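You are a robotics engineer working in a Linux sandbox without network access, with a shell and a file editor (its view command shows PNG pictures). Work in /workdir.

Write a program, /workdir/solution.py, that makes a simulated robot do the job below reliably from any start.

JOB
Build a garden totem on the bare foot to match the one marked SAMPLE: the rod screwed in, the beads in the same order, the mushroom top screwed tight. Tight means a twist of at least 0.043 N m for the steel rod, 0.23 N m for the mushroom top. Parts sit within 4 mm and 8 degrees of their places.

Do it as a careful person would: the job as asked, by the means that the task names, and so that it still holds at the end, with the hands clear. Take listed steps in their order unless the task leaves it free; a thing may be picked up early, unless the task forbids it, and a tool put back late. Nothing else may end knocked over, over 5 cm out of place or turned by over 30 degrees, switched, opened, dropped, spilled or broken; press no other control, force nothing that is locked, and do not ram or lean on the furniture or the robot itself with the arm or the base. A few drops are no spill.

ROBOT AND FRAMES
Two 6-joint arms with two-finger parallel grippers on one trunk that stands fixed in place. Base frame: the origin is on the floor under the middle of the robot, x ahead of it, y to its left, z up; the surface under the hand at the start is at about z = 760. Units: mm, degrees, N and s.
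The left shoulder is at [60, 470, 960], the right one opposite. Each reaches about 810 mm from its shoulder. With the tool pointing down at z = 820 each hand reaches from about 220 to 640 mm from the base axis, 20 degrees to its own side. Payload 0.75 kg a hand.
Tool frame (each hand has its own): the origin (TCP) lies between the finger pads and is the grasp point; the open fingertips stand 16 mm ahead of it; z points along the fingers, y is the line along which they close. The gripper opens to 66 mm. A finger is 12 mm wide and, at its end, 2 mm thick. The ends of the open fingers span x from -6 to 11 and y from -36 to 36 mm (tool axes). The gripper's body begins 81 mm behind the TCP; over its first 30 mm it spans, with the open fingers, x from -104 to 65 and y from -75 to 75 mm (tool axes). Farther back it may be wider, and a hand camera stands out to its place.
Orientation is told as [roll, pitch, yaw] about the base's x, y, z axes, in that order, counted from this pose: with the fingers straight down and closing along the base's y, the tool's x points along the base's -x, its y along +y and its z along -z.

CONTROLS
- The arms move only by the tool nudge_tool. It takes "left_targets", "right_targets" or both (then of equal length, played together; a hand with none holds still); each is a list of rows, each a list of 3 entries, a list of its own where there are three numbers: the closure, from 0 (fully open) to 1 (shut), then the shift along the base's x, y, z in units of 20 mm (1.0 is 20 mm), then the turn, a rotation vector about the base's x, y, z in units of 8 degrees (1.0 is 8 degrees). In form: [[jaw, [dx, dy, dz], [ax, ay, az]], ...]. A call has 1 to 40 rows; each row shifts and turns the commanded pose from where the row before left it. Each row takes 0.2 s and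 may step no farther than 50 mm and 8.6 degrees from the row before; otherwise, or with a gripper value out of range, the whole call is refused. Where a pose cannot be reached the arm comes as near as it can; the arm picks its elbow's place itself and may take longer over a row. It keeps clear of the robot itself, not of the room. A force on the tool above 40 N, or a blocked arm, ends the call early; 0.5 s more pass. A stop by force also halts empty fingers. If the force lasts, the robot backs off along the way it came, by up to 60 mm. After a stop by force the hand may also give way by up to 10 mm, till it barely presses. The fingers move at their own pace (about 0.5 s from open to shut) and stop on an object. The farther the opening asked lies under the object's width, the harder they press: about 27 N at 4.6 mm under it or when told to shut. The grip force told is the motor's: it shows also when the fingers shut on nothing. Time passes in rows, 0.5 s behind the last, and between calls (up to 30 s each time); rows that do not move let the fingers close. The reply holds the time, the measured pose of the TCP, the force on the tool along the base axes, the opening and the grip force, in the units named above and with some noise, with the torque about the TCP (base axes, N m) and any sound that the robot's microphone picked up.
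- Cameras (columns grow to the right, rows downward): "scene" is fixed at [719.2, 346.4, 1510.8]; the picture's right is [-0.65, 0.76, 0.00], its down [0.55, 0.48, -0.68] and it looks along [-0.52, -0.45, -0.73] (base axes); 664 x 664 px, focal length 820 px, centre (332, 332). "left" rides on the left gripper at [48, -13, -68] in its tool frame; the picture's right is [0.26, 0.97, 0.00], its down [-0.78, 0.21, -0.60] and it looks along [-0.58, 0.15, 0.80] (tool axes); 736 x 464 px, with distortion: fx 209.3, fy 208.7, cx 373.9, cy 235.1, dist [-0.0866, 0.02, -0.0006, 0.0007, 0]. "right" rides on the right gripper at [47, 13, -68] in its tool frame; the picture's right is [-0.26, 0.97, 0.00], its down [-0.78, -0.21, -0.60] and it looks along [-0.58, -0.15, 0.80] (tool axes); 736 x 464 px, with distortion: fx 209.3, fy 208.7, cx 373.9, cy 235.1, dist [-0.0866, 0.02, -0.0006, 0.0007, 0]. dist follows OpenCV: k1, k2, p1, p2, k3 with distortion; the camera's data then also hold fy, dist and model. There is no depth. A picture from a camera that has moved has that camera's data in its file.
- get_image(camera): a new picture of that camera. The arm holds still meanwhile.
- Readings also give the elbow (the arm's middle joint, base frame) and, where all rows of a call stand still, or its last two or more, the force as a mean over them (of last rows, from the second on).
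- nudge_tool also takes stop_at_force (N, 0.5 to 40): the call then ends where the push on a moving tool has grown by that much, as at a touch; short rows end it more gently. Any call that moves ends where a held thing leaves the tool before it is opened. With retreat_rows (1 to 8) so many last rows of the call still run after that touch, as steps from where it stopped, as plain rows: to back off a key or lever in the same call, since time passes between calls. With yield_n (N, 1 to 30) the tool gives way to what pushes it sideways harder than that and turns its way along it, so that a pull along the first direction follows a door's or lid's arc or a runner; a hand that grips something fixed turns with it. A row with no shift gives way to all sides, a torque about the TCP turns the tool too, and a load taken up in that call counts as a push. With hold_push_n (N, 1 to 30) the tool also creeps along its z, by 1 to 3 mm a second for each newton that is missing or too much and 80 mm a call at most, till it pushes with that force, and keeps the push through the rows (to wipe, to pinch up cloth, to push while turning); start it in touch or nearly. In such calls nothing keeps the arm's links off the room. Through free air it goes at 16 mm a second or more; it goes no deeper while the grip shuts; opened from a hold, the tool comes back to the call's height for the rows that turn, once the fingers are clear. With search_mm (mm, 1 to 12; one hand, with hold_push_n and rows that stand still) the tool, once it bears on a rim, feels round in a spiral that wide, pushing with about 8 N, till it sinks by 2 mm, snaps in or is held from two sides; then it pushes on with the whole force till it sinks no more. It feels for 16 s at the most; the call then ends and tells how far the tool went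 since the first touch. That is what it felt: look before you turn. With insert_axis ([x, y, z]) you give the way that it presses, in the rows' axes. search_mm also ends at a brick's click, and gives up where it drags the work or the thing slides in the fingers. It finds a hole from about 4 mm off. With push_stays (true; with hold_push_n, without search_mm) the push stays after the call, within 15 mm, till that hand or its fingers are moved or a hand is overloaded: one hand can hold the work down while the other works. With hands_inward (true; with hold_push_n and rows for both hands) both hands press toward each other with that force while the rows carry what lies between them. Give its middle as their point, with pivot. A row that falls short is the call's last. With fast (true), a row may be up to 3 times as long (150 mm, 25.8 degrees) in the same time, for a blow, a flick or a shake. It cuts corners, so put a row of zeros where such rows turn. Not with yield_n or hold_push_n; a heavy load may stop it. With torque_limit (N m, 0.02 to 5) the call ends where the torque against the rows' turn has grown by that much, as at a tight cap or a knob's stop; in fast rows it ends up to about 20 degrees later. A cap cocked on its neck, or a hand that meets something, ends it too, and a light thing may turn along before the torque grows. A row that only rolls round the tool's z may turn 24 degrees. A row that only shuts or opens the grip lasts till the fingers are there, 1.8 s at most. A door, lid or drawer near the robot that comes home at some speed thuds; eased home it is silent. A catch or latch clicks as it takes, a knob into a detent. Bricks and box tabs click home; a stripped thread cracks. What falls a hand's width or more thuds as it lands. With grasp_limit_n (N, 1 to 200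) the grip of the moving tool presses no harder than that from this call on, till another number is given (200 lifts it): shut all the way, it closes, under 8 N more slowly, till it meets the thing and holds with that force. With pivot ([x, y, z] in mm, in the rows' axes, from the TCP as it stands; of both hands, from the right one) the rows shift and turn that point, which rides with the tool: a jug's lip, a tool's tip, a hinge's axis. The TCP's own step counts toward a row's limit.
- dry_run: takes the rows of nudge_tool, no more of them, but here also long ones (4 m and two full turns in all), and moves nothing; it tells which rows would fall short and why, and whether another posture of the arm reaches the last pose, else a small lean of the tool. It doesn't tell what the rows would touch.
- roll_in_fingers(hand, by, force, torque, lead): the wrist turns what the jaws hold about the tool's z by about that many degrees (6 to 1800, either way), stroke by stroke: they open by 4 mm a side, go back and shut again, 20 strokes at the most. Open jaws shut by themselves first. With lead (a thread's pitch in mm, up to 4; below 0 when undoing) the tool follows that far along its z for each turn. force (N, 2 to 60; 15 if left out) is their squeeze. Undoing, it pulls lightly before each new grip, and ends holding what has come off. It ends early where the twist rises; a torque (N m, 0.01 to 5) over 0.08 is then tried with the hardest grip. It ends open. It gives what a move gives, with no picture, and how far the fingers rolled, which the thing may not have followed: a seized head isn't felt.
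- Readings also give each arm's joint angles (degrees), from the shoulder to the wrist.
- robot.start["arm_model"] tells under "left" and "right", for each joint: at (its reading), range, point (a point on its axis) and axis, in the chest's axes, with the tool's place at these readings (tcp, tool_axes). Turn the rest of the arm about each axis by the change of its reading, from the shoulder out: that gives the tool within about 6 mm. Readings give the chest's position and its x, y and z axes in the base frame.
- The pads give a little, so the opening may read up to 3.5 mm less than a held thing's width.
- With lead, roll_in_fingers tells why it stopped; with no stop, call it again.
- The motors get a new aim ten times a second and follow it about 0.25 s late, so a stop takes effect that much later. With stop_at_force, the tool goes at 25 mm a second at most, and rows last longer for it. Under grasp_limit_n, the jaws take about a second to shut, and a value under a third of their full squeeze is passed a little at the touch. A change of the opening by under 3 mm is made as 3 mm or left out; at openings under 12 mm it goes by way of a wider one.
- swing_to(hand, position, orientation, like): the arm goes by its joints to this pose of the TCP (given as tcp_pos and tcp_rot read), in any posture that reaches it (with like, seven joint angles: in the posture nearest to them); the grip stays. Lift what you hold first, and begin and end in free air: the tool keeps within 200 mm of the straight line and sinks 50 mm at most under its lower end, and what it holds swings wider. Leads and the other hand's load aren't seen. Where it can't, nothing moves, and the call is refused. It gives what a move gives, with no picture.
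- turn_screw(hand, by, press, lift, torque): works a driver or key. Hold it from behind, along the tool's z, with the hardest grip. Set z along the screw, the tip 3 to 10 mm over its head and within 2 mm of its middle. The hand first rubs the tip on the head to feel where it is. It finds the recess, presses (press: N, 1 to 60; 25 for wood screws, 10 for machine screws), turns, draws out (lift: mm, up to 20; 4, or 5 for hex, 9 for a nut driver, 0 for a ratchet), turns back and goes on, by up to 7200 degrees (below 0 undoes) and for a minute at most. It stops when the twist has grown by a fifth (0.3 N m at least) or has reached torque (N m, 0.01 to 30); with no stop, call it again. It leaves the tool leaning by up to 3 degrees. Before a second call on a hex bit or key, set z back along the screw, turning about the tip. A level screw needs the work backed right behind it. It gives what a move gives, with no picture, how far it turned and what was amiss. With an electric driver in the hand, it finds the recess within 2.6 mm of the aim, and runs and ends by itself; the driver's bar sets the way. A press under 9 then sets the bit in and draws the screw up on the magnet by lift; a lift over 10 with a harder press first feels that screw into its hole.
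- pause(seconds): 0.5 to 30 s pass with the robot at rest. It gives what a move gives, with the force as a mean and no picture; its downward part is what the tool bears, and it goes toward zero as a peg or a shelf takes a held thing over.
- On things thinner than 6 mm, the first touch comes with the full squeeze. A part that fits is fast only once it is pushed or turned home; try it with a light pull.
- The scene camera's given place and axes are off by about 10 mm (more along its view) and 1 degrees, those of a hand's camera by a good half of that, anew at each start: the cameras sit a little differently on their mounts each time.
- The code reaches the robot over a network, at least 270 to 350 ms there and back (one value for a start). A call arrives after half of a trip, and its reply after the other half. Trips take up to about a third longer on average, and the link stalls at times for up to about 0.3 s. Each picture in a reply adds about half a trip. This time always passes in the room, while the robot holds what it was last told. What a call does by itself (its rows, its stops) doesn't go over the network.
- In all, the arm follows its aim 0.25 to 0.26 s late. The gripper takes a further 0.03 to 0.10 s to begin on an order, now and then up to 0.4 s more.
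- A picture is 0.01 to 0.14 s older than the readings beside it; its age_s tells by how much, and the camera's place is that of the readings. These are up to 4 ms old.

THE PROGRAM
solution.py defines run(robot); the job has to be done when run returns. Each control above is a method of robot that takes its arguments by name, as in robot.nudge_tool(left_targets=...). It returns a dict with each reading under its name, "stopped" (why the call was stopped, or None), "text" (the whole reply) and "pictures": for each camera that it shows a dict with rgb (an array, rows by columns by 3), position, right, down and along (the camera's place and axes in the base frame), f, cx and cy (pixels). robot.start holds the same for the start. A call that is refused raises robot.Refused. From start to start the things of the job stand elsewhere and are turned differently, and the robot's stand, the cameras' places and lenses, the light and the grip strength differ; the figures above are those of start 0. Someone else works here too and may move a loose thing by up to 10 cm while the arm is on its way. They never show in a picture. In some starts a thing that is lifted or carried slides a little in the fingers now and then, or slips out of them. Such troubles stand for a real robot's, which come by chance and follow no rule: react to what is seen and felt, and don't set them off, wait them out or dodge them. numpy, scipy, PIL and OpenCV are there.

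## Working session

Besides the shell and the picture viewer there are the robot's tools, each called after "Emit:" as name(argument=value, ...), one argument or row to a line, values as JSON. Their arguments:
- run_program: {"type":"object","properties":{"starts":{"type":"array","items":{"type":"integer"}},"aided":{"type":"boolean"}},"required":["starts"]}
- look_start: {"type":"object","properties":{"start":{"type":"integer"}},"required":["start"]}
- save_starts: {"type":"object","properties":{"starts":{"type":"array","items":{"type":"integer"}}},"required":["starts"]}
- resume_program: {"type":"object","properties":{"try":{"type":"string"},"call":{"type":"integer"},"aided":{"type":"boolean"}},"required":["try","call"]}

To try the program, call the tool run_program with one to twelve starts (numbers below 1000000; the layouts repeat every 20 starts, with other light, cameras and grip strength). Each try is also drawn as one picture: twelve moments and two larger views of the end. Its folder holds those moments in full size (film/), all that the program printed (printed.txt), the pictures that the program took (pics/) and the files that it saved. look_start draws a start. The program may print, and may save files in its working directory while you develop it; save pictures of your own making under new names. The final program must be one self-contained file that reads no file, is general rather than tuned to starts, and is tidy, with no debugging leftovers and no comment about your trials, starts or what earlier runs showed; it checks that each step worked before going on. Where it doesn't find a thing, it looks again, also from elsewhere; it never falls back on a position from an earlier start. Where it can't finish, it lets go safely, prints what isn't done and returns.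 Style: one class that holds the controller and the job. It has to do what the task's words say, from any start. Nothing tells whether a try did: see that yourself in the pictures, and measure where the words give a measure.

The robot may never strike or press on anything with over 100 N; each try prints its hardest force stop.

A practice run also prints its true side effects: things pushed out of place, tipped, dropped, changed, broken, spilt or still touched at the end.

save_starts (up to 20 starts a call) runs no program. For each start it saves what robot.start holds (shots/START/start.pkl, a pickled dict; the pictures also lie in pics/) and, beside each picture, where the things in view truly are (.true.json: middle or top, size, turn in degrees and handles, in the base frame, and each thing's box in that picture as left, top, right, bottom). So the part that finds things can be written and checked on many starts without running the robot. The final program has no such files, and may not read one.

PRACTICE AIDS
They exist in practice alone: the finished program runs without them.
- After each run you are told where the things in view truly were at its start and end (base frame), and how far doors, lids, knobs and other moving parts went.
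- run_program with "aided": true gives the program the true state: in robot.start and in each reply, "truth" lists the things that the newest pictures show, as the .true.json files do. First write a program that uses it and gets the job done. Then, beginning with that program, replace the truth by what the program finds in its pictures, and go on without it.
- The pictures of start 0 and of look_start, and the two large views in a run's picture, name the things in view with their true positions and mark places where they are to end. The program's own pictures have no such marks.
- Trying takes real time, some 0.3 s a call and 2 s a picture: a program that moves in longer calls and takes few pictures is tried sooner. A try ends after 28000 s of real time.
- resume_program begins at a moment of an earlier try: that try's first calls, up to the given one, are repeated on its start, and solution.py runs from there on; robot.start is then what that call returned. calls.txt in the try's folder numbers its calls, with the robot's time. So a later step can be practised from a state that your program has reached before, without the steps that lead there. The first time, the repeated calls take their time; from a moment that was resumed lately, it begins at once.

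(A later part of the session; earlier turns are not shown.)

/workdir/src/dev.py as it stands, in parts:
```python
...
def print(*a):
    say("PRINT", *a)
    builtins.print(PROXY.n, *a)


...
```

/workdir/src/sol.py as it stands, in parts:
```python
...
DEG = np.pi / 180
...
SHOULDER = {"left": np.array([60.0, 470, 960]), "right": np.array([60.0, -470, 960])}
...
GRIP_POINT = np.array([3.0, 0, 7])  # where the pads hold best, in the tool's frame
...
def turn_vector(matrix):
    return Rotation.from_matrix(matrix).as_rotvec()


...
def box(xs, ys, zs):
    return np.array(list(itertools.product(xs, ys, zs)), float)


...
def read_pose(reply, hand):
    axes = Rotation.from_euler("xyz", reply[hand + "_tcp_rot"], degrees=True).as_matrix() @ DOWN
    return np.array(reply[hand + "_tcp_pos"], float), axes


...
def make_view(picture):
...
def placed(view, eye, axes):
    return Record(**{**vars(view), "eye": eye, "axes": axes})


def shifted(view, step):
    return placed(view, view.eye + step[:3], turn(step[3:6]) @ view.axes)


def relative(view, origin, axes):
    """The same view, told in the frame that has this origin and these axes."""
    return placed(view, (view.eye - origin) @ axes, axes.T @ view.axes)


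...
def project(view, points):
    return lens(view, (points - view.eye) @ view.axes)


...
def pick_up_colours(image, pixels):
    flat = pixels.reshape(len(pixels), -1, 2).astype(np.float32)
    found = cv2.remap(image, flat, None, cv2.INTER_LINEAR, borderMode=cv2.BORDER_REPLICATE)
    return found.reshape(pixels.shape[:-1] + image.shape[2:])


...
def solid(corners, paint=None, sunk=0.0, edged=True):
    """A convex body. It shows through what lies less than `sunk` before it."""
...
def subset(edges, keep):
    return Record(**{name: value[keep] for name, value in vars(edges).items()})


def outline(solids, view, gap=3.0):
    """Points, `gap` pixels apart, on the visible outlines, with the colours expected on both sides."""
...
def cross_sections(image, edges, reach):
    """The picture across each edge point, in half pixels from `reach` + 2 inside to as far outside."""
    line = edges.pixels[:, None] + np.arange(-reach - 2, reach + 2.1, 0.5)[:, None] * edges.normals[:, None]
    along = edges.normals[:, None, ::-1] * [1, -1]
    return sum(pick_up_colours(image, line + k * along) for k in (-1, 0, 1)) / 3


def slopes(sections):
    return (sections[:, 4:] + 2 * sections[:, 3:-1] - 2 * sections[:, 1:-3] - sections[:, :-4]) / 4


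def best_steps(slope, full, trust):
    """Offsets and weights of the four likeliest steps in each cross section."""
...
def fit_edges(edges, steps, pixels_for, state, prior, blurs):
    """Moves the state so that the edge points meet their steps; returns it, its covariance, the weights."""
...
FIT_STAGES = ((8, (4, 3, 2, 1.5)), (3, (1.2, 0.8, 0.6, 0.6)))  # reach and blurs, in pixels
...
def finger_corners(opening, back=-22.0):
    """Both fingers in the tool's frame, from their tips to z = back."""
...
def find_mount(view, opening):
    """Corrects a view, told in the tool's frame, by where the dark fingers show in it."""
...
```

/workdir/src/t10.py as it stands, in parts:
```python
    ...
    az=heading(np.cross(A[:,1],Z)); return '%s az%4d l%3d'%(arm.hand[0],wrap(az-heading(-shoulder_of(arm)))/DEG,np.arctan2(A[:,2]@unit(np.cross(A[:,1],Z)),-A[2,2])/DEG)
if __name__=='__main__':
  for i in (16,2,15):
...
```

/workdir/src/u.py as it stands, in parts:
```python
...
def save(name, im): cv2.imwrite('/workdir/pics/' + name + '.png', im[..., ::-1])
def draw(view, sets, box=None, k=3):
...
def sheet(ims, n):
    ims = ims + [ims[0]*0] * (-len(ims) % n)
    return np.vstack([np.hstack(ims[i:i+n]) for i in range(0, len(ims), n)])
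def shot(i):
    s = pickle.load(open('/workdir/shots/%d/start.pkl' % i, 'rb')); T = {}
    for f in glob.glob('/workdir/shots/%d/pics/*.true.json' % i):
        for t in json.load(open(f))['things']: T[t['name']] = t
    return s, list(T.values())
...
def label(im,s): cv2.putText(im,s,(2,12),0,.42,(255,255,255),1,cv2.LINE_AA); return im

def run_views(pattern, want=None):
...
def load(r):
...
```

View /workdir/pics/a.png

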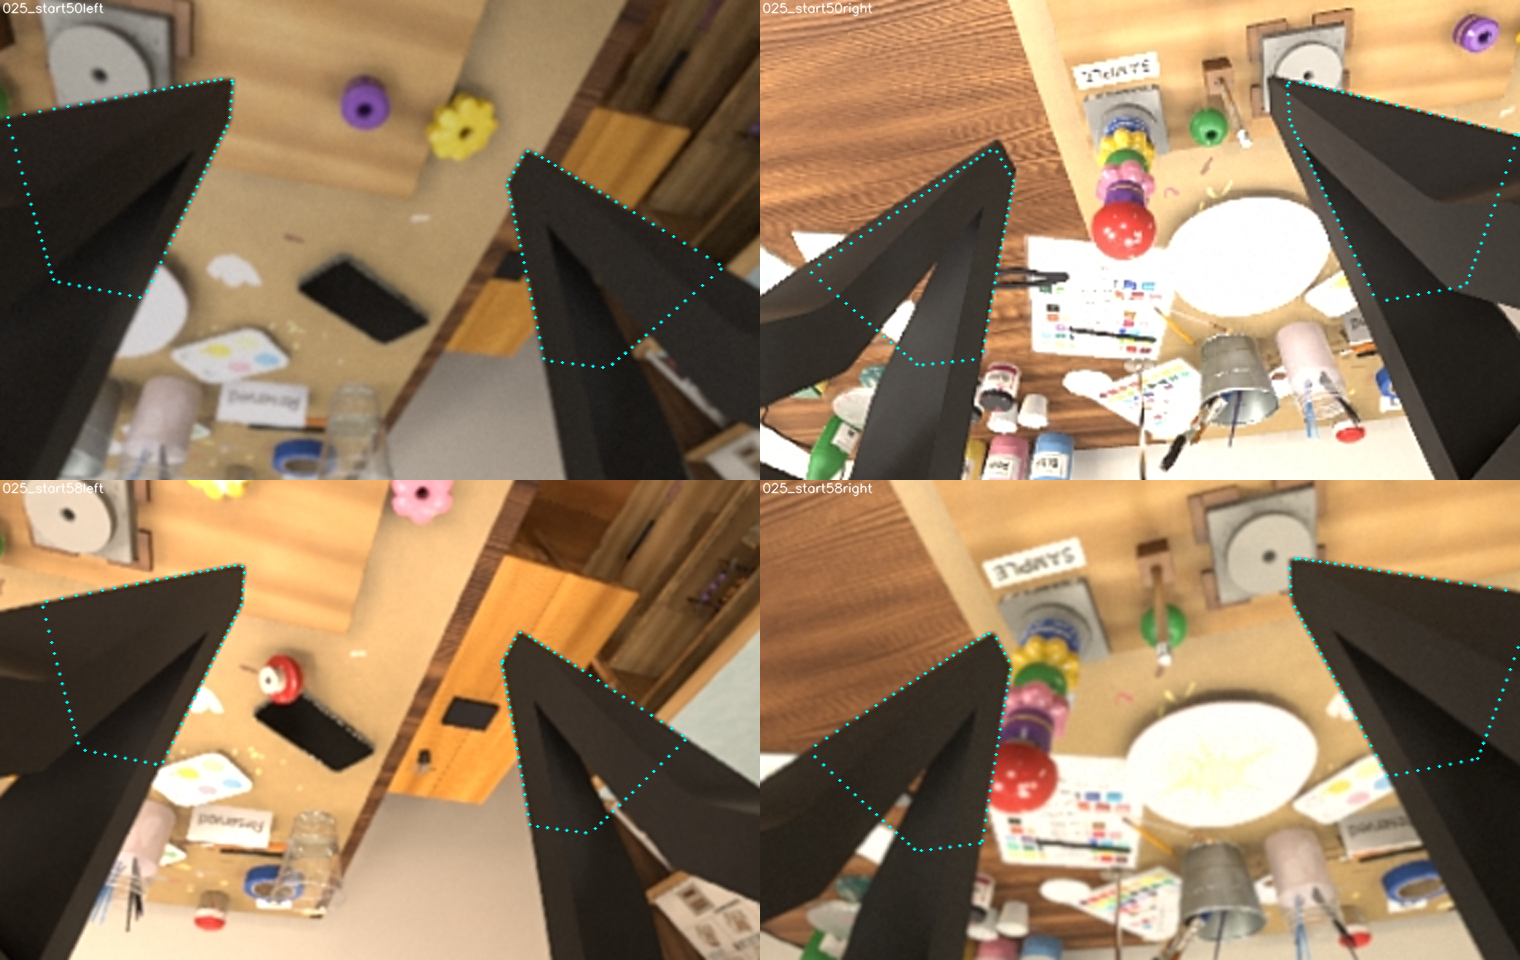

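Emit:
save_starts(
  starts=[50,100,101,102,103,104,105,106,107,108,109,110,111,112,113,114,115,116,117,118],
)

```text
shots/50: start.pkl, pics/000_scene.true.json, pics/000_right.true.json, pics/000_left.true.json
shots/100: start.pkl, pics/000_scene.true.json, pics/000_right.true.json, pics/000_left.true.json
shots/101: start.pkl, pics/000_scene.true.json, pics/000_right.true.json, pics/000_left.true.json
shots/102: start.pkl, pics/000_scene.true.json, pics/000_right.true.json, pics/000_left.true.json
shots/103: start.pkl, pics/000_scene.true.json, pics/000_right.true.json, pics/000_left.true.json
shots/104: start.pkl, pics/000_scene.true.json, pics/000_right.true.json, pics/000_left.true.json
shots/105: start.pkl, pics/000_scene.true.json, pics/000_right.true.json, pics/000_left.true.json
shots/106: start.pkl, pics/000_scene.true.json, pics/000_right.true.json, pics/000_left.true.json
shots/107: start.pkl, pics/000_scene.true.json, pics/000_right.true.json, pics/000_left.true.json
shots/108: start.pkl, pics/000_scene.true.json, pics/000_right.true.json, pics/000_left.true.json
shots/109: start.pkl, pics/000_scene.true.json, pics/000_right.true.json, pics/000_left.true.json
shots/110: start.pkl, pics/000_scene.true.json, pics/000_right.true.json, pics/000_left.true.json
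shots/111: start.pkl, pics/000_scene.true.json, pics/000_right.true.json, pics/000_left.true.json
shots/112: start.pkl, pics/000_scene.true.json, pics/000_right.true.json, pics/000_left.true.json
shots/113: start.pkl, pics/000_scene.true.json, pics/000_right.true.json, pics/000_left.true.json
shots/114: start.pkl, pics/000_scene.true.json, pics/000_right.true.json, pics/000_left.true.json
shots/115: start.pkl, pics/000_scene.true.json, pics/000_right.true.json, pics/000_left.true.json
shots/116: start.pkl, pics/000_scene.true.json, pics/000_right.true.json, pics/000_left.true.json
shots/117: start.pkl, pics/000_scene.true.json, pics/000_right.true.json, pics/000_left.true.json
shots/118: start.pkl, pics/000_scene.true.json, pics/000_right.true.json, pics/000_left.true.json
```

Emit:
save_starts(
  starts=[119,120,121,122,123,124,125,126,127,128,129,130,131,132,133,134,135,136,137,138],
)

```text
shots/119: start.pkl, pics/000_scene.true.json, pics/000_right.true.json, pics/000_left.true.json
shots/120: start.pkl, pics/000_scene.true.json, pics/000_right.true.json, pics/000_left.true.json
shots/121: start.pkl, pics/000_scene.true.json, pics/000_right.true.json, pics/000_left.true.json
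shots/122: start.pkl, pics/000_scene.true.json, pics/000_right.true.json, pics/000_left.true.json
shots/123: start.pkl, pics/000_scene.true.json, pics/000_right.true.json, pics/000_left.true.json
shots/124: start.pkl, pics/000_scene.true.json, pics/000_right.true.json, pics/000_left.true.json
shots/125: start.pkl, pics/000_scene.true.json, pics/000_right.true.json, pics/000_left.true.json
shots/126: start.pkl, pics/000_scene.true.json, pics/000_right.true.json, pics/000_left.true.json
shots/127: start.pkl, pics/000_scene.true.json, pics/000_right.true.json, pics/000_left.true.json
shots/128: start.pkl, pics/000_scene.true.json, pics/000_right.true.json, pics/000_left.true.json
shots/129: start.pkl, pics/000_scene.true.json, pics/000_right.true.json, pics/000_left.true.json
shots/130: start.pkl, pics/000_scene.true.json, pics/000_right.true.json, pics/000_left.true.json
shots/131: start.pkl, pics/000_scene.true.json, pics/000_right.true.json, pics/000_left.true.json
shots/132: start.pkl, pics/000_scene.true.json, pics/000_right.true.json, pics/000_left.true.json
shots/133: start.pkl, pics/000_scene.true.json, pics/000_right.true.json, pics/000_left.true.json
shots/134: start.pkl, pics/000_scene.true.json, pics/000_right.true.json, pics/000_left.true.json
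shots/135: start.pkl, pics/000_scene.true.json, pics/000_right.true.json, pics/000_left.true.json
shots/136: start.pkl, pics/000_scene.true.json, pics/000_right.true.json, pics/000_left.true.json
shots/137: start.pkl, pics/000_scene.true.json, pics/000_right.true.json, pics/000_left.true.json
shots/138: start.pkl, pics/000_scene.true.json, pics/000_right.true.json, pics/000_left.true.json
```

Emit:
save_starts(
  starts=[139,140,141,142,143,144,145,146,147,148,149,150,151,152,153,154,155,156,157,158],
)

```text
shots/139: start.pkl, pics/000_scene.true.json, pics/000_right.true.json, pics/000_left.true.json
shots/140: start.pkl, pics/000_scene.true.json, pics/000_right.true.json, pics/000_left.true.json
shots/141: start.pkl, pics/000_scene.true.json, pics/000_right.true.json, pics/000_left.true.json
shots/142: start.pkl, pics/000_scene.true.json, pics/000_right.true.json, pics/000_left.true.json
shots/143: start.pkl, pics/000_scene.true.json, pics/000_right.true.json, pics/000_left.true.json
shots/144: start.pkl, pics/000_scene.true.json, pics/000_right.true.json, pics/000_left.true.json
shots/145: start.pkl, pics/000_scene.true.json, pics/000_right.true.json, pics/000_left.true.json
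shots/146: start.pkl, pics/000_scene.true.json, pics/000_right.true.json, pics/000_left.true.json
shots/147: start.pkl, pics/000_scene.true.json, pics/000_right.true.json, pics/000_left.true.json
shots/148: start.pkl, pics/000_scene.true.json, pics/000_right.true.json, pics/000_left.true.json
shots/149: start.pkl, pics/000_scene.true.json, pics/000_right.true.json, pics/000_left.true.json
shots/150: start.pkl, pics/000_scene.true.json, pics/000_right.true.json, pics/000_left.true.json
shots/151: start.pkl, pics/000_scene.true.json, pics/000_right.true.json, pics/000_left.true.json
shots/152: start.pkl, pics/000_scene.true.json, pics/000_right.true.json, pics/000_left.true.json
shots/153: start.pkl, pics/000_scene.true.json, pics/000_right.true.json, pics/000_left.true.json
shots/154: start.pkl, pics/000_scene.true.json, pics/000_right.true.json, pics/000_left.true.json
shots/155: start.pkl, pics/000_scene.true.json, pics/000_right.true.json, pics/000_left.true.json
shots/156: start.pkl, pics/000_scene.true.json, pics/000_right.true.json, pics/000_left.true.json
shots/157: start.pkl, pics/000_scene.true.json, pics/000_right.true.json, pics/000_left.true.json
shots/158: start.pkl, pics/000_scene.true.json, pics/000_right.true.json, pics/000_left.true.json
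```

```bash
cd /workdir/src; cat > t28.py <<'E'
from u import *
import os
def mount_quality(m,opening=66):
    fingers=[solid(c) for c in finger_corners(opening)]; light=m.rgb.max(-1)
    e=outline(fingers,m); e=subset(e,(e.points[:,2]>-20)&(e.behind<0))
    s=cross_sections(light,e,3); o,w=best_steps(slopes(s),20,np.clip((100-s[:,:-8])/40,0,1))
    return (w/(1+o**2)**2).max(1).mean()
if __name__=='__main__':
  rows=[]
  for i in sorted(map(int,os.listdir('/workdir/shots'))):
    s=pickle.load(open('/workdir/shots/%d/start.pkl'%i,'rb'))
    for h in SHOULDER:
        v=relative(make_view(s['pictures'][h]),*read_pose(s,h)); t0=time.time(); m=find_mount(v,66)
        rows.append((mount_quality(m),i,h,v.eye,m.eye-v.eye,turn_vector(m.axes@v.axes.T)/DEG,v.focal,time.time()-t0))
  rows.sort(key=lambda r:r[0])
  for r in rows[:16]+rows[80:83]: print('%.2f'%r[0],*r[1:-1],'%.1f'%r[-1])
  print(np.std([r[4] for r in rows],0),np.abs([r[4] for r in rows]).max(0),np.std([r[5] for r in rows],0),np.abs([r[5] for r in rows]).max(0))
E
python3 t28.py
```

```text
0.61 129 left [ 47.99 -11.94 -67.57] [ 2.68 -2.18 -4.91] [ 0.28 -0.06 -0.42] [209.3 208.7] 0.1
0.61 50 right [ 46.93  12.83 -68.04] [6.71 0.96 5.84] [ 0.14 -0.11 -0.09] [209.3 208.7] 0.1
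0.63 19 right [ 47.1   12.73 -67.59] [ 0.14 -5.7   3.58] [ 0.22 -0.03 -0.38] [209.3 208.7] 0.1
0.65 15 right [ 47.45  11.64 -67.54] [ 1.56  3.36 -0.85] [-0.02  0.28  0.09] [209.3 208.7] 0.1
0.66 152 left [ 47.96 -13.26 -67.54] [ -0.01   3.81 -10.37] [-0.07  0.03  0.07] [209.3 208.7] 0.1
0.70 141 left [ 46.92 -12.83 -67.42] [ 2.54 -0.09 -5.07] [ 0.18  0.05 -0.45] [209.3 208.7] 0.1
0.71 147 left [ 47.88 -12.89 -67.41] [-15.56  -3.35   7.19] [ 0.09 -0.2   0.36] [209.3 208.7] 0.1
0.73 113 left [ 48.26 -12.92 -67.59] [-3.84  1.28  8.93] [ 0.12 -0.54 -0.18] [209.3 208.7] 0.1
0.74 158 left [ 47.56 -12.04 -67.36] [ 0.85  8.89 -8.13] [-0.16 -0.03  0.03] [209.3 208.7] 0.1
0.74 123 left [ 48.12 -12.64 -67.53] [ 4.17 -1.99 -9.7 ] [ 0.38 -0.09 -0.45] [209.3 208.7] 0.1
0.74 124 right [ 47.65  11.84 -67.94] [-0.91  1.38 -4.37] [-0.27  0.01  0.39] [209.3 208.7] 0.1
0.74 153 left [ 47.27 -13.02 -67.7 ] [-9.23  1.6   9.18] [-0.16 -0.34  0.21] [209.3 208.7] 0.1
0.75 10 right [ 48.35  12.84 -67.84] [-1.53 -3.14  9.75] [-0.16 -0.06  0.38] [209.3 208.7] 0.1
0.76 135 right [ 48.63  12.26 -67.59] [-3.74  4.85 -4.93] [-0.   -0.24  0.04] [209.3 208.7] 0.1
0.77 4 right [ 47.15  11.64 -67.64] [ 1.42 -1.35 -2.99] [ 0.16  0.16 -0.19] [209.3 208.7] 0.1
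0.77 110 left [ 48.1  -12.66 -67.68] [ 2.35  1.38 -3.3 ] [-0.12 -0.17 -0.23] [209.3 208.7] 0.1
0.88 137 right [ 46.72  12.71 -67.96] [ 1.39 -3.51  1.04] [ 0.16 -0.24 -0.01] [209.3 208.7] 0.1
0.88 120 left [ 47.32 -13.22 -67.76] [ 0.24  0.42 -5.14] [ 0.07 -0.01 -0.04] [209.3 208.7] 0.1
0.88 7 left [ 47.27 -12.97 -67.63] [-4.45  3.68  3.2 ] [-0.15 -0.22 -0.06] [209.3 208.7] 0.1
[4.82 3.62 5.86] [17.49  9.81 20.77] [0.22 0.17 0.28] [0.7  0.66 0.74]
```

```bash
cd /workdir/src; cat > t29.py <<'E'
from t28 import *
def cands(view,opening=66,n=6):
    fingers=[solid(c) for c in finger_corners(opening)]; light=view.rgb.max(-1)
    def finger_edges(step):
        found = outline(fingers, shifted(view, step))
        return subset(found, (found.points[:, 2] > -20) & (found.behind < 0))
    some = subset(finger_edges(np.zeros(6)), slice(None, None, 4))
    shifts = box(*[np.arange(-24, 24.1, 1.5)] * 3)
    soft = np.clip(cv2.GaussianBlur(light, (0, 0), 1.5), 50, 110)
    pixels = project(view, some.points - shifts[:, None])
    contrast = (pick_up_colours(soft, (pixels + 3 * some.normals).reshape(33,-1,2)) - pick_up_colours(soft, (pixels - 3 * some.normals).reshape(33,-1,2))) if 0 else None
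    c=np.concatenate([(pick_up_colours(soft,p+3*some.normals)-pick_up_colours(soft,p-3*some.normals)).mean(1) for p in np.array_split(pixels,4)])
    out=[]
    for _ in range(n):
        k=c.argmax(); state=np.r_[shifts[k],0,0,0]; c0=c[k]
        c[np.linalg.norm(shifts-shifts[k],axis=1)<4]=-99
        for reach, blurs in FIT_STAGES:
            edges = finger_edges(state)
            sections = cross_sections(light, edges, reach)
            steps = best_steps(slopes(sections), 20, np.clip((100 - sections[:, :-8]) / 40, 0, 1))
            state,_,w = fit_edges(edges, steps, lambda x: project(shifted(view, x), edges.points), state, np.diag(np.repeat([6, 0.006], 3) ** 2), blurs)
        out.append((w.mean(),c0,shifts[k],state))
    return out
if __name__=='__main__':
  for i,h in ((50,'right'),(129,'left'),(19,'right'),(147,'left')):
    s=pickle.load(open('/workdir/shots/%d/start.pkl'%i,'rb'))
    v=relative(make_view(s['pictures'][h]),*read_pose(s,h))
    print(i,h)
    for q,c,a,b in cands(v): print('  %.2f %.1f'%(q,c),a,b[:3],b[3:]/DEG)
E
python3 t29.py
```

```text
50 right
  0.61 39.5 [6.  1.5 7.5] [6.71 0.96 5.84] [ 0.14 -0.11 -0.09]
  0.61 37.7 [7.5 1.5 3. ] [6.68 0.94 5.79] [ 0.13 -0.07 -0.11]
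  0.66 34.6 [ 9.   3.  -1.5] [ 8.81  3.38 -2.29] [ 0.14 -0.08 -0.17]
  0.66 29.9 [10.5  6.  -6. ] [ 8.81  3.38 -2.3 ] [ 0.13 -0.08 -0.17]
  0.60 28.0 [ 4.5  1.5 12. ] [6.7  0.96 5.83] [ 0.13 -0.1  -0.09]
  0.53 23.6 [ 21.   15.  -22.5] [ 8.87  3.51 -2.72] [ 0.08 -0.02 -0.11]
129 left
  0.60 40.8 [ 1.5 -1.5  0. ] [ 2.68 -2.18 -4.91] [ 0.28 -0.06 -0.42]
  0.61 32.9 [ 3.  -1.5 -4.5] [ 2.68 -2.19 -4.92] [ 0.28 -0.05 -0.43]
  0.46 32.6 [0.  0.  4.5] [0.64 0.91 2.13] [-0.08 -0.1   0.36]
  0.46 29.2 [-1.5  1.5  9. ] [0.63 0.9  2.13] [-0.08 -0.1   0.36]
  0.59 26.5 [  6.    0.  -10.5] [ 2.68 -2.19 -4.89] [ 0.28 -0.06 -0.42]
  0.57 24.6 [  7.5   0.  -15. ] [ 2.68 -2.19 -4.88] [ 0.28 -0.06 -0.42]
19 right
  0.64 44.1 [ 0. -6.  6.] [ 0.14 -5.7   3.58] [ 0.22 -0.03 -0.38]
  0.77 41.4 [-1.5 -4.5 10.5] [-1.12 -4.56  7.11] [ 0.11 -0.07  0.03]
  0.65 34.0 [ 1.5 -6.   1.5] [ 0.32 -5.83  3.11] [ 0.25 -0.04 -0.43]
  0.75 31.7 [-3.  -4.5 15. ] [-1.12 -4.56  7.1 ] [ 0.1  -0.07  0.03]
  0.62 29.6 [ 3.  -7.5 -3. ] [ 0.57 -6.04  2.36] [ 0.28 -0.02 -0.5 ]
  0.51 25.9 [-4.5 -7.5 19.5] [-3.89 -8.71 15.47] [ 0.41  0.09 -1.15]
147 left
  0.70 39.1 [-16.5  -3.   10.5] [-15.56  -3.35   7.19] [ 0.09 -0.2   0.37]
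  0.71 31.8 [-16.5  -3.    6. ] [-15.56  -3.35   7.19] [ 0.09 -0.2   0.37]
  0.53 30.9 [-18.   -4.5  16.5] [-15.53  -3.37   7.22] [ 0.06 -0.24  0.39]
  0.52 29.2 [-19.5  -6.   22.5] [-19.27  -5.87  21.17] [ 0.13 -0.39 -0.16]
  0.42 28.6 [-13.5  -9.   -3. ] [-15.37  -3.97   6.28] [ 0.04 -0.2   0.27]
  0.70 28.3 [-15.  -6.   3.] [-15.55  -3.35   7.19] [ 0.09 -0.22  0.37]
```

```bash
cd /workdir/src; cat > t30.py <<'E'
from t28 import *
def multi(view,opening=66,n=5,rot=0.02):
    fingers=[solid(c) for c in finger_corners(opening)]; light=view.rgb.max(-1)
    def finger_edges(step):
        found = outline(fingers, shifted(view, step))
        return subset(found, (found.points[:, 2] > -20) & (found.behind < 0))
    some = subset(finger_edges(np.zeros(6)), slice(None, None, 4))
    shifts = box(*[np.arange(-22.5, 22.6, 1.5)] * 3)
    soft = np.clip(cv2.GaussianBlur(light, (0, 0), 1.5), 50, 110)
    pixels = project(view, some.points - shifts[:, None])
    c=(pick_up_colours(soft,pixels+3*some.normals)-pick_up_colours(soft,pixels-3*some.normals)).mean(1)
    out=[]
    for _ in range(n):
        k=c.argmax(); state=np.r_[shifts[k],0,0,0]; c0=c[k]
        c[np.linalg.norm(shifts-shifts[k],axis=1)<4]=-99
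        for reach, blurs in FIT_STAGES+FIT_STAGES[1:]:
            edges = finger_edges(state)
            sections = cross_sections(light, edges, reach)
            steps = best_steps(slopes(sections), 20, np.clip((100 - sections[:, :-8]) / 40, 0, 1))
            state,C,w = fit_edges(edges, steps, lambda x: project(shifted(view, x), edges.points), state, np.diag(np.repeat([6, rot], 3) ** 2), blurs)
        out.append((w.mean(),state,np.sqrt(np.diag(C))))
    return sorted(out,key=lambda o:-o[0])
if __name__=='__main__':
  rows=[]
  for i in sorted(map(int,os.listdir('/workdir/shots'))):
    s=pickle.load(open('/workdir/shots/%d/start.pkl'%i,'rb'))
    for h in SHOULDER:
        v=relative(make_view(s['pictures'][h]),*read_pose(s,h)); m=find_mount(v,66); o=multi(v); q,x,sd=o[0]; w=shifted(v,x)
        g=lambda m: (GRIP_POINT-m.eye)@m.axes
        rows.append((q,i,h,'old %.2f'%mount_quality(m),x[:3],x[3:]/DEG,'grip diff',g(w)-g(m)))
  rows.sort(key=lambda r:-np.linalg.norm(r[-1]))
  for r in rows[:24]+rows[80:83]: print('%.2f'%r[0],*r[1:])
  print(np.std([r[4] for r in rows],0),np.mean([r[5] for r in rows],0),np.std([r[5] for r in rows],0),np.abs([r[5] for r in rows]).max(0),sd[:3],sd[3:]/DEG, np.percentile([r[0] for r in rows],[0,5,25,50]))
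E
python3 t30.py
```

```text
0.68 15 right old 0.65 [-0.54 -1.45  5.61] [-0.34  0.54 -1.31] grip diff [ 2.69  1.69 -7.1 ]
0.76 19 right old 0.63 [-1.13 -4.33  7.18] [ 0.23 -0.09  0.11] grip diff [-1.31  1.33 -3.42]
0.74 50 right old 0.61 [ 7.31 -2.04  3.77] [-0.24 -0.2  -2.06] grip diff [ 0.78 -1.34  1.59]
0.83 110 left old 0.77 [ 2.57  0.34 -2.86] [-0.57 -0.49 -0.59] grip diff [ 0.15 -0.04 -0.13]
0.90 140 left old 0.86 [-0.3  -3.49 -5.93] [-0.76 -0.15 -0.31] grip diff [ 0.1   0.04 -0.15]
0.73 147 left old 0.71 [-15.3   -3.     7.07] [ 0.3  -0.42  0.49] grip diff [-0.04 -0.13  0.12]
0.88 50 left old 0.85 [ 2.11 -2.67  3.59] [ 0.81 -0.06  0.3 ] grip diff [-0.11 -0.06  0.13]
0.96 113 right old 0.94 [-0.09  5.43  1.08] [-0.47 -0.23 -0.55] grip diff [ 0.08 -0.06  0.13]
0.87 6 left old 0.84 [  7.91  -7.69 -12.73] [-0.42 -0.37 -0.44] grip diff [ 0.1  -0.01 -0.14]
0.91 105 right old 0.87 [-0.46 -0.93  0.32] [-0.86 -0.17 -0.3 ] grip diff [ 0.12 -0.05  0.09]
0.79 113 left old 0.73 [-3.34  1.47  9.23] [ 0.25 -1.08 -0.12] grip diff [ 0.03 -0.14 -0.02]
0.94 147 right old 0.91 [ 7.28 -5.18 -6.72] [ 0.21 -0.61  0.62] grip diff [-0.12 -0.04 -0.07]
0.88 103 left old 0.85 [-2.57  5.79 -5.61] [-0.7   0.01 -0.52] grip diff [ 0.1   0.06 -0.09]
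0.88 105 left old 0.86 [  7.76   1.34 -16.38] [-0.66  0.12 -0.19] grip diff [ 0.07  0.06 -0.1 ]
0.85 108 right old 0.85 [ 3.28  5.32 -0.44] [-0.34 -0.31 -0.07] grip diff [ 0.03 -0.07  0.11]
0.94 102 right old 0.91 [ 0.83 -3.89 -0.08] [ 0.37 -0.69  0.23] grip diff [-0.08 -0.04 -0.08]
0.90 117 left old 0.85 [ 5.86 -0.85  4.51] [ 0.76 -0.62  0.06] grip diff [-0.05 -0.08  0.08]
0.93 116 right old 0.93 [ 5.23  1.95 -1.73] [-0.4   0.03 -0.35] grip diff [ 0.07 -0.02  0.09]
0.88 131 left old 0.85 [3.   4.55 2.2 ] [-0.21 -0.54 -0.47] grip diff [ 0.09 -0.02 -0.07]
0.92 107 right old 0.90 [-4.59 -2.24 -2.78] [ 0.77 -0.39 -0.1 ] grip diff [-0.06  0.01 -0.1 ]
0.93 117 right old 0.90 [-0.1  -2.14 11.02] [ 0.59 -0.6   0.25] grip diff [-0.09 -0.01 -0.08]
0.96 6 right old 0.93 [ 0.24 -2.89  3.25] [-0.41  0.7  -0.22] grip diff [0.09 0.03 0.07]
0.86 119 right old 0.85 [ 5.26  4.96 -3.9 ] [-0.02 -0.17 -0.41] grip diff [ 0.05 -0.05  0.08]
0.88 102 left old 0.85 [-0.55 -6.22 -7.51] [-0.26 -0.05 -0.47] grip diff [ 0.06  0.01 -0.09]
0.86 131 right old 0.85 [-1.56  3.63 -1.35] [-0.11 -0.27  0.45] grip diff [-0.04 -0.   -0.04]
0.96 143 right old 0.95 [-0.74  0.5  -0.19] [-0.08 -0.2   0.46] grip diff [-0.04  0.   -0.04]
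0.76 123 left old 0.74 [ 4.37 -1.62 -9.69] [ 0.59 -0.22 -0.39] grip diff [-0.01 -0.04  0.04]
[4.82 3.5  5.88] [-0.03 -0.16 -0.06] [0.36 0.3  0.38] [0.97 1.08 2.06] [0.35 0.84 0.38] [0.39 0.27 0.29] [0.61 0.75 0.86 0.9 ]
```

```bash
cd /workdir/src; cat > t31.py <<'E'
from t30 import *
ims=[]
for i,h in ((50,'right'),(15,'right'),(19,'right'),(129,'left')):
    s=pickle.load(open('/workdir/shots/%d/start.pkl'%i,'rb'))
    v=relative(make_view(s['pictures'][h]),*read_pose(s,h)); o=multi(v,n=12); q,x,sd=o[0]; m=shifted(v,x); c=project(m,GRIP_POINT).astype(int)
    for q,x,_ in o[:12:2]: print(i,h,'%.2f'%q,x[:3],x[3:]/DEG)
    sets=[outline([solid(f) for f in finger_corners(66)],m,4).pixels]
    ims.append(label(draw(v,sets,(c[0]-190,c[1]-80,c[0]+190,c[1]+160),2)[::1],str(i)+h))
save('a',sheet(ims,2))
E
python3 t31.py
```

```text
50 right 0.74 [ 7.31 -2.04  3.77] [-0.24 -0.2  -2.06]
50 right 0.74 [ 7.29 -1.99  3.78] [-0.21 -0.19 -2.05]
50 right 0.66 [ 8.89  3.36 -2.2 ] [ 0.16 -0.15 -0.19]
50 right 0.66 [ 8.89  3.35 -2.21] [ 0.15 -0.15 -0.19]
50 right 0.56 [ 4.35  1.14 10.69] [-0.1  -0.33 -0.55]
50 right 0.43 [ 4.52 -1.56 14.59] [ 0.27 -0.25 -0.05]
15 right 0.68 [-0.54 -1.45  5.61] [-0.34  0.54 -1.31]
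15 right 0.67 [ 1.22  3.45 -1.04] [0.02 0.59 0.13]
15 right 0.67 [ 1.21  3.45 -1.03] [0.03 0.59 0.13]
15 right 0.67 [ 1.22  3.45 -1.03] [0.03 0.58 0.13]
15 right 0.67 [ 1.21  3.45 -1.04] [0.03 0.59 0.13]
15 right 0.49 [-1.74 -0.31  8.58] [-0.3   0.58 -0.85]
19 right 0.76 [-1.13 -4.33  7.18] [ 0.23 -0.09  0.11]
19 right 0.64 [ 0.38 -5.87  2.91] [ 0.31 -0.03 -0.47]
19 right 0.62 [ 0.76 -6.26  1.92] [ 0.31 -0.04 -0.62]
19 right 0.60 [ -3.71 -10.07  15.41] [-0.29 -0.08 -1.7 ]
19 right 0.45 [-5.09 -1.86 20.3 ] [0.15 0.09 0.25]
19 right 0.45 [ 1.37 -5.26  2.32] [ 0.32 -0.24  0.33]
129 left 0.61 [ 2.77 -2.22 -4.86] [ 0.32 -0.13 -0.49]
129 left 0.61 [ 2.79 -2.21 -4.86] [ 0.32 -0.15 -0.48]
129 left 0.61 [ 2.79 -2.2  -4.85] [ 0.33 -0.15 -0.48]
129 left 0.61 [ 2.78 -2.19 -4.86] [ 0.33 -0.14 -0.48]
129 left 0.57 [ 2.72 -2.17 -4.8 ] [ 0.36 -0.11 -0.48]
129 left 0.50 [0.85 2.32 2.01] [ 0.57 -0.18  0.83]
```

View /workdir/pics/a.png

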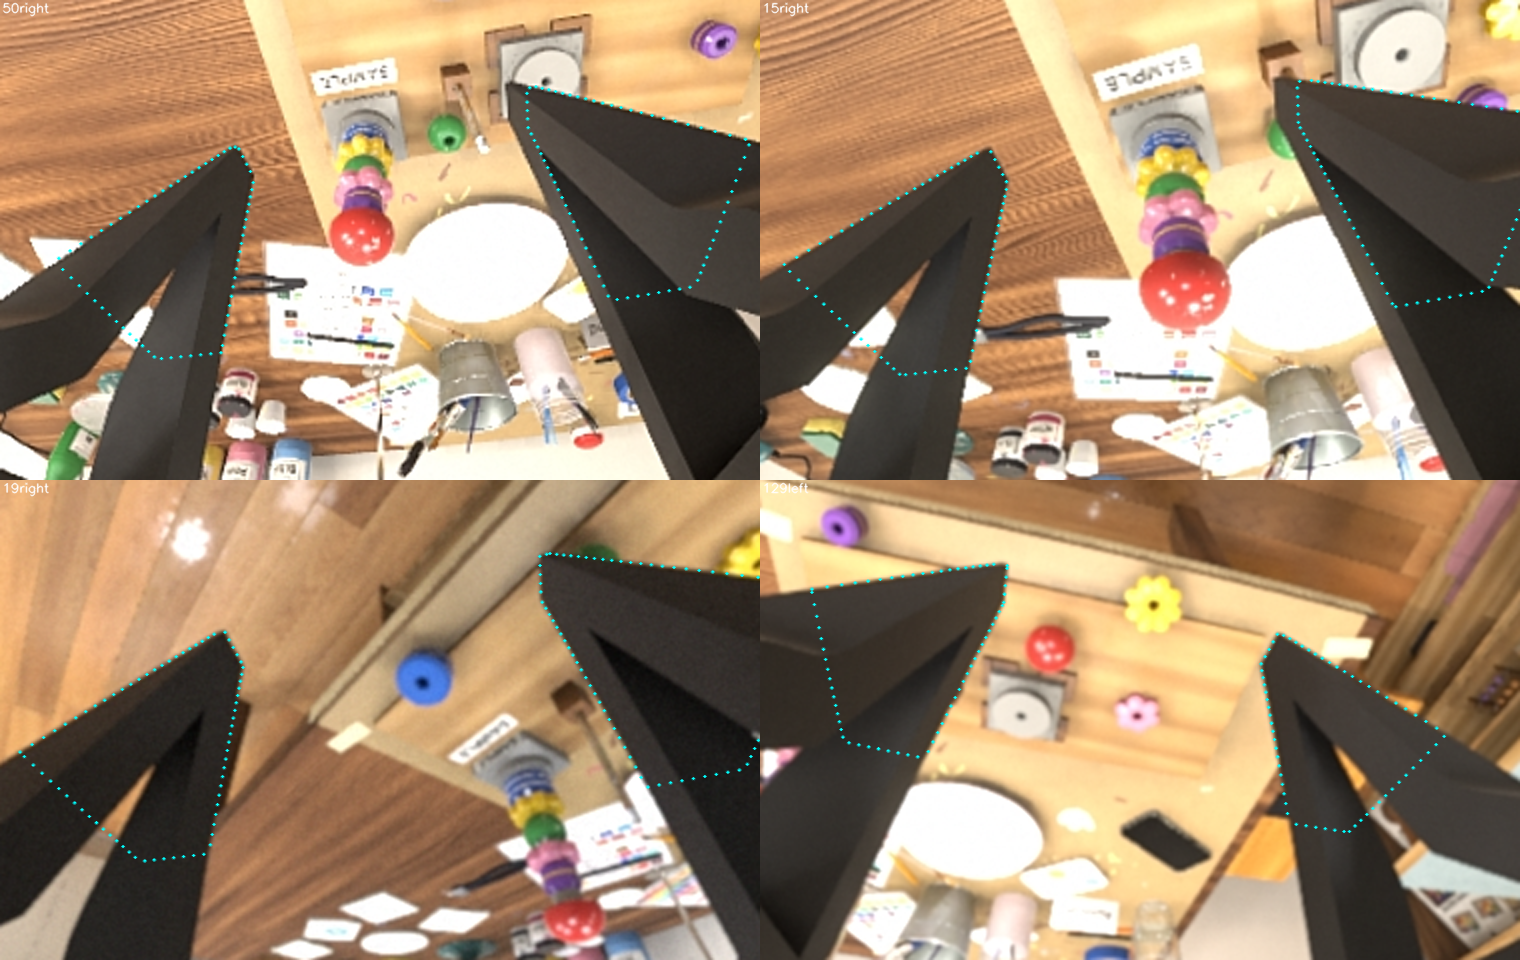

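```bash
cd /workdir/src; cat > t32.py <<'E'
from t30 import *
import sys
run,hand=sys.argv[1:3]
R=run_views(run,lambda r: r.hand==hand and not r.part)
groups={}
for r in R: groups.setdefault(round(r.opening),[]).append(r)
print({k:len(v) for k,v in groups.items()})
ims=[]
for k,rs in sorted(groups.items()):
    v=load(rs[0]); 
    v.rgb=np.max([load(r).rgb for r in rs[:6]],0); m=placed(v,*rs[0].mount)
    s=pickle.load(open('/workdir/shots/%s/start.pkl'%run.split('start')[1],'rb')); n=relative(make_view(s['pictures'][hand]),*read_pose(s,hand)); n.rgb=v.rgb
    o=multi(n,rs[0].opening,8); print(k,len(rs),*['\n   %.2f %s %s'%(q,x[:3],x[3:]/DEG) for q,x,_ in o[:1]+o[3:4]])
    m=shifted(n,o[0][1]); c=project(m,GRIP_POINT).astype(int)
    ims.append(label(draw(v,[outline([solid(f) for f in finger_corners(rs[0].opening)],m,4).pixels],(c[0]-190,c[1]-80,c[0]+190,c[1]+160),2),str(k)))
save('a',sheet(ims[:4],2))
E
python3 t32.py 025_start50 right
```

```text
{66: 9, 28: 10, 62: 3, 61: 1}
28 10 
   0.42 [7.44 1.49 2.36] [-0.   -0.21 -0.85] 
   0.41 [7.49 1.52 2.42] [ 0.02 -0.28 -0.84]
61 1 
   0.64 [ 8.77  3.38 -2.18] [ 0.08 -0.1  -0.11] 
   0.64 [ 7.27 -1.73  3.88] [-0.27 -0.24 -1.97]
62 3 
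   0.84 [ 9.22  3.   -1.95] [ 0.04 -0.41 -0.33] 
   0.83 [ 9.22  3.   -1.95] [ 0.04 -0.41 -0.33]
66 9 
   0.57 [6.8  1.48 6.29] [ 0.17 -0.28  0.23] 
   0.44 [ 5.56 -0.51 11.25] [ 0.12 -0.33 -0.01]
```

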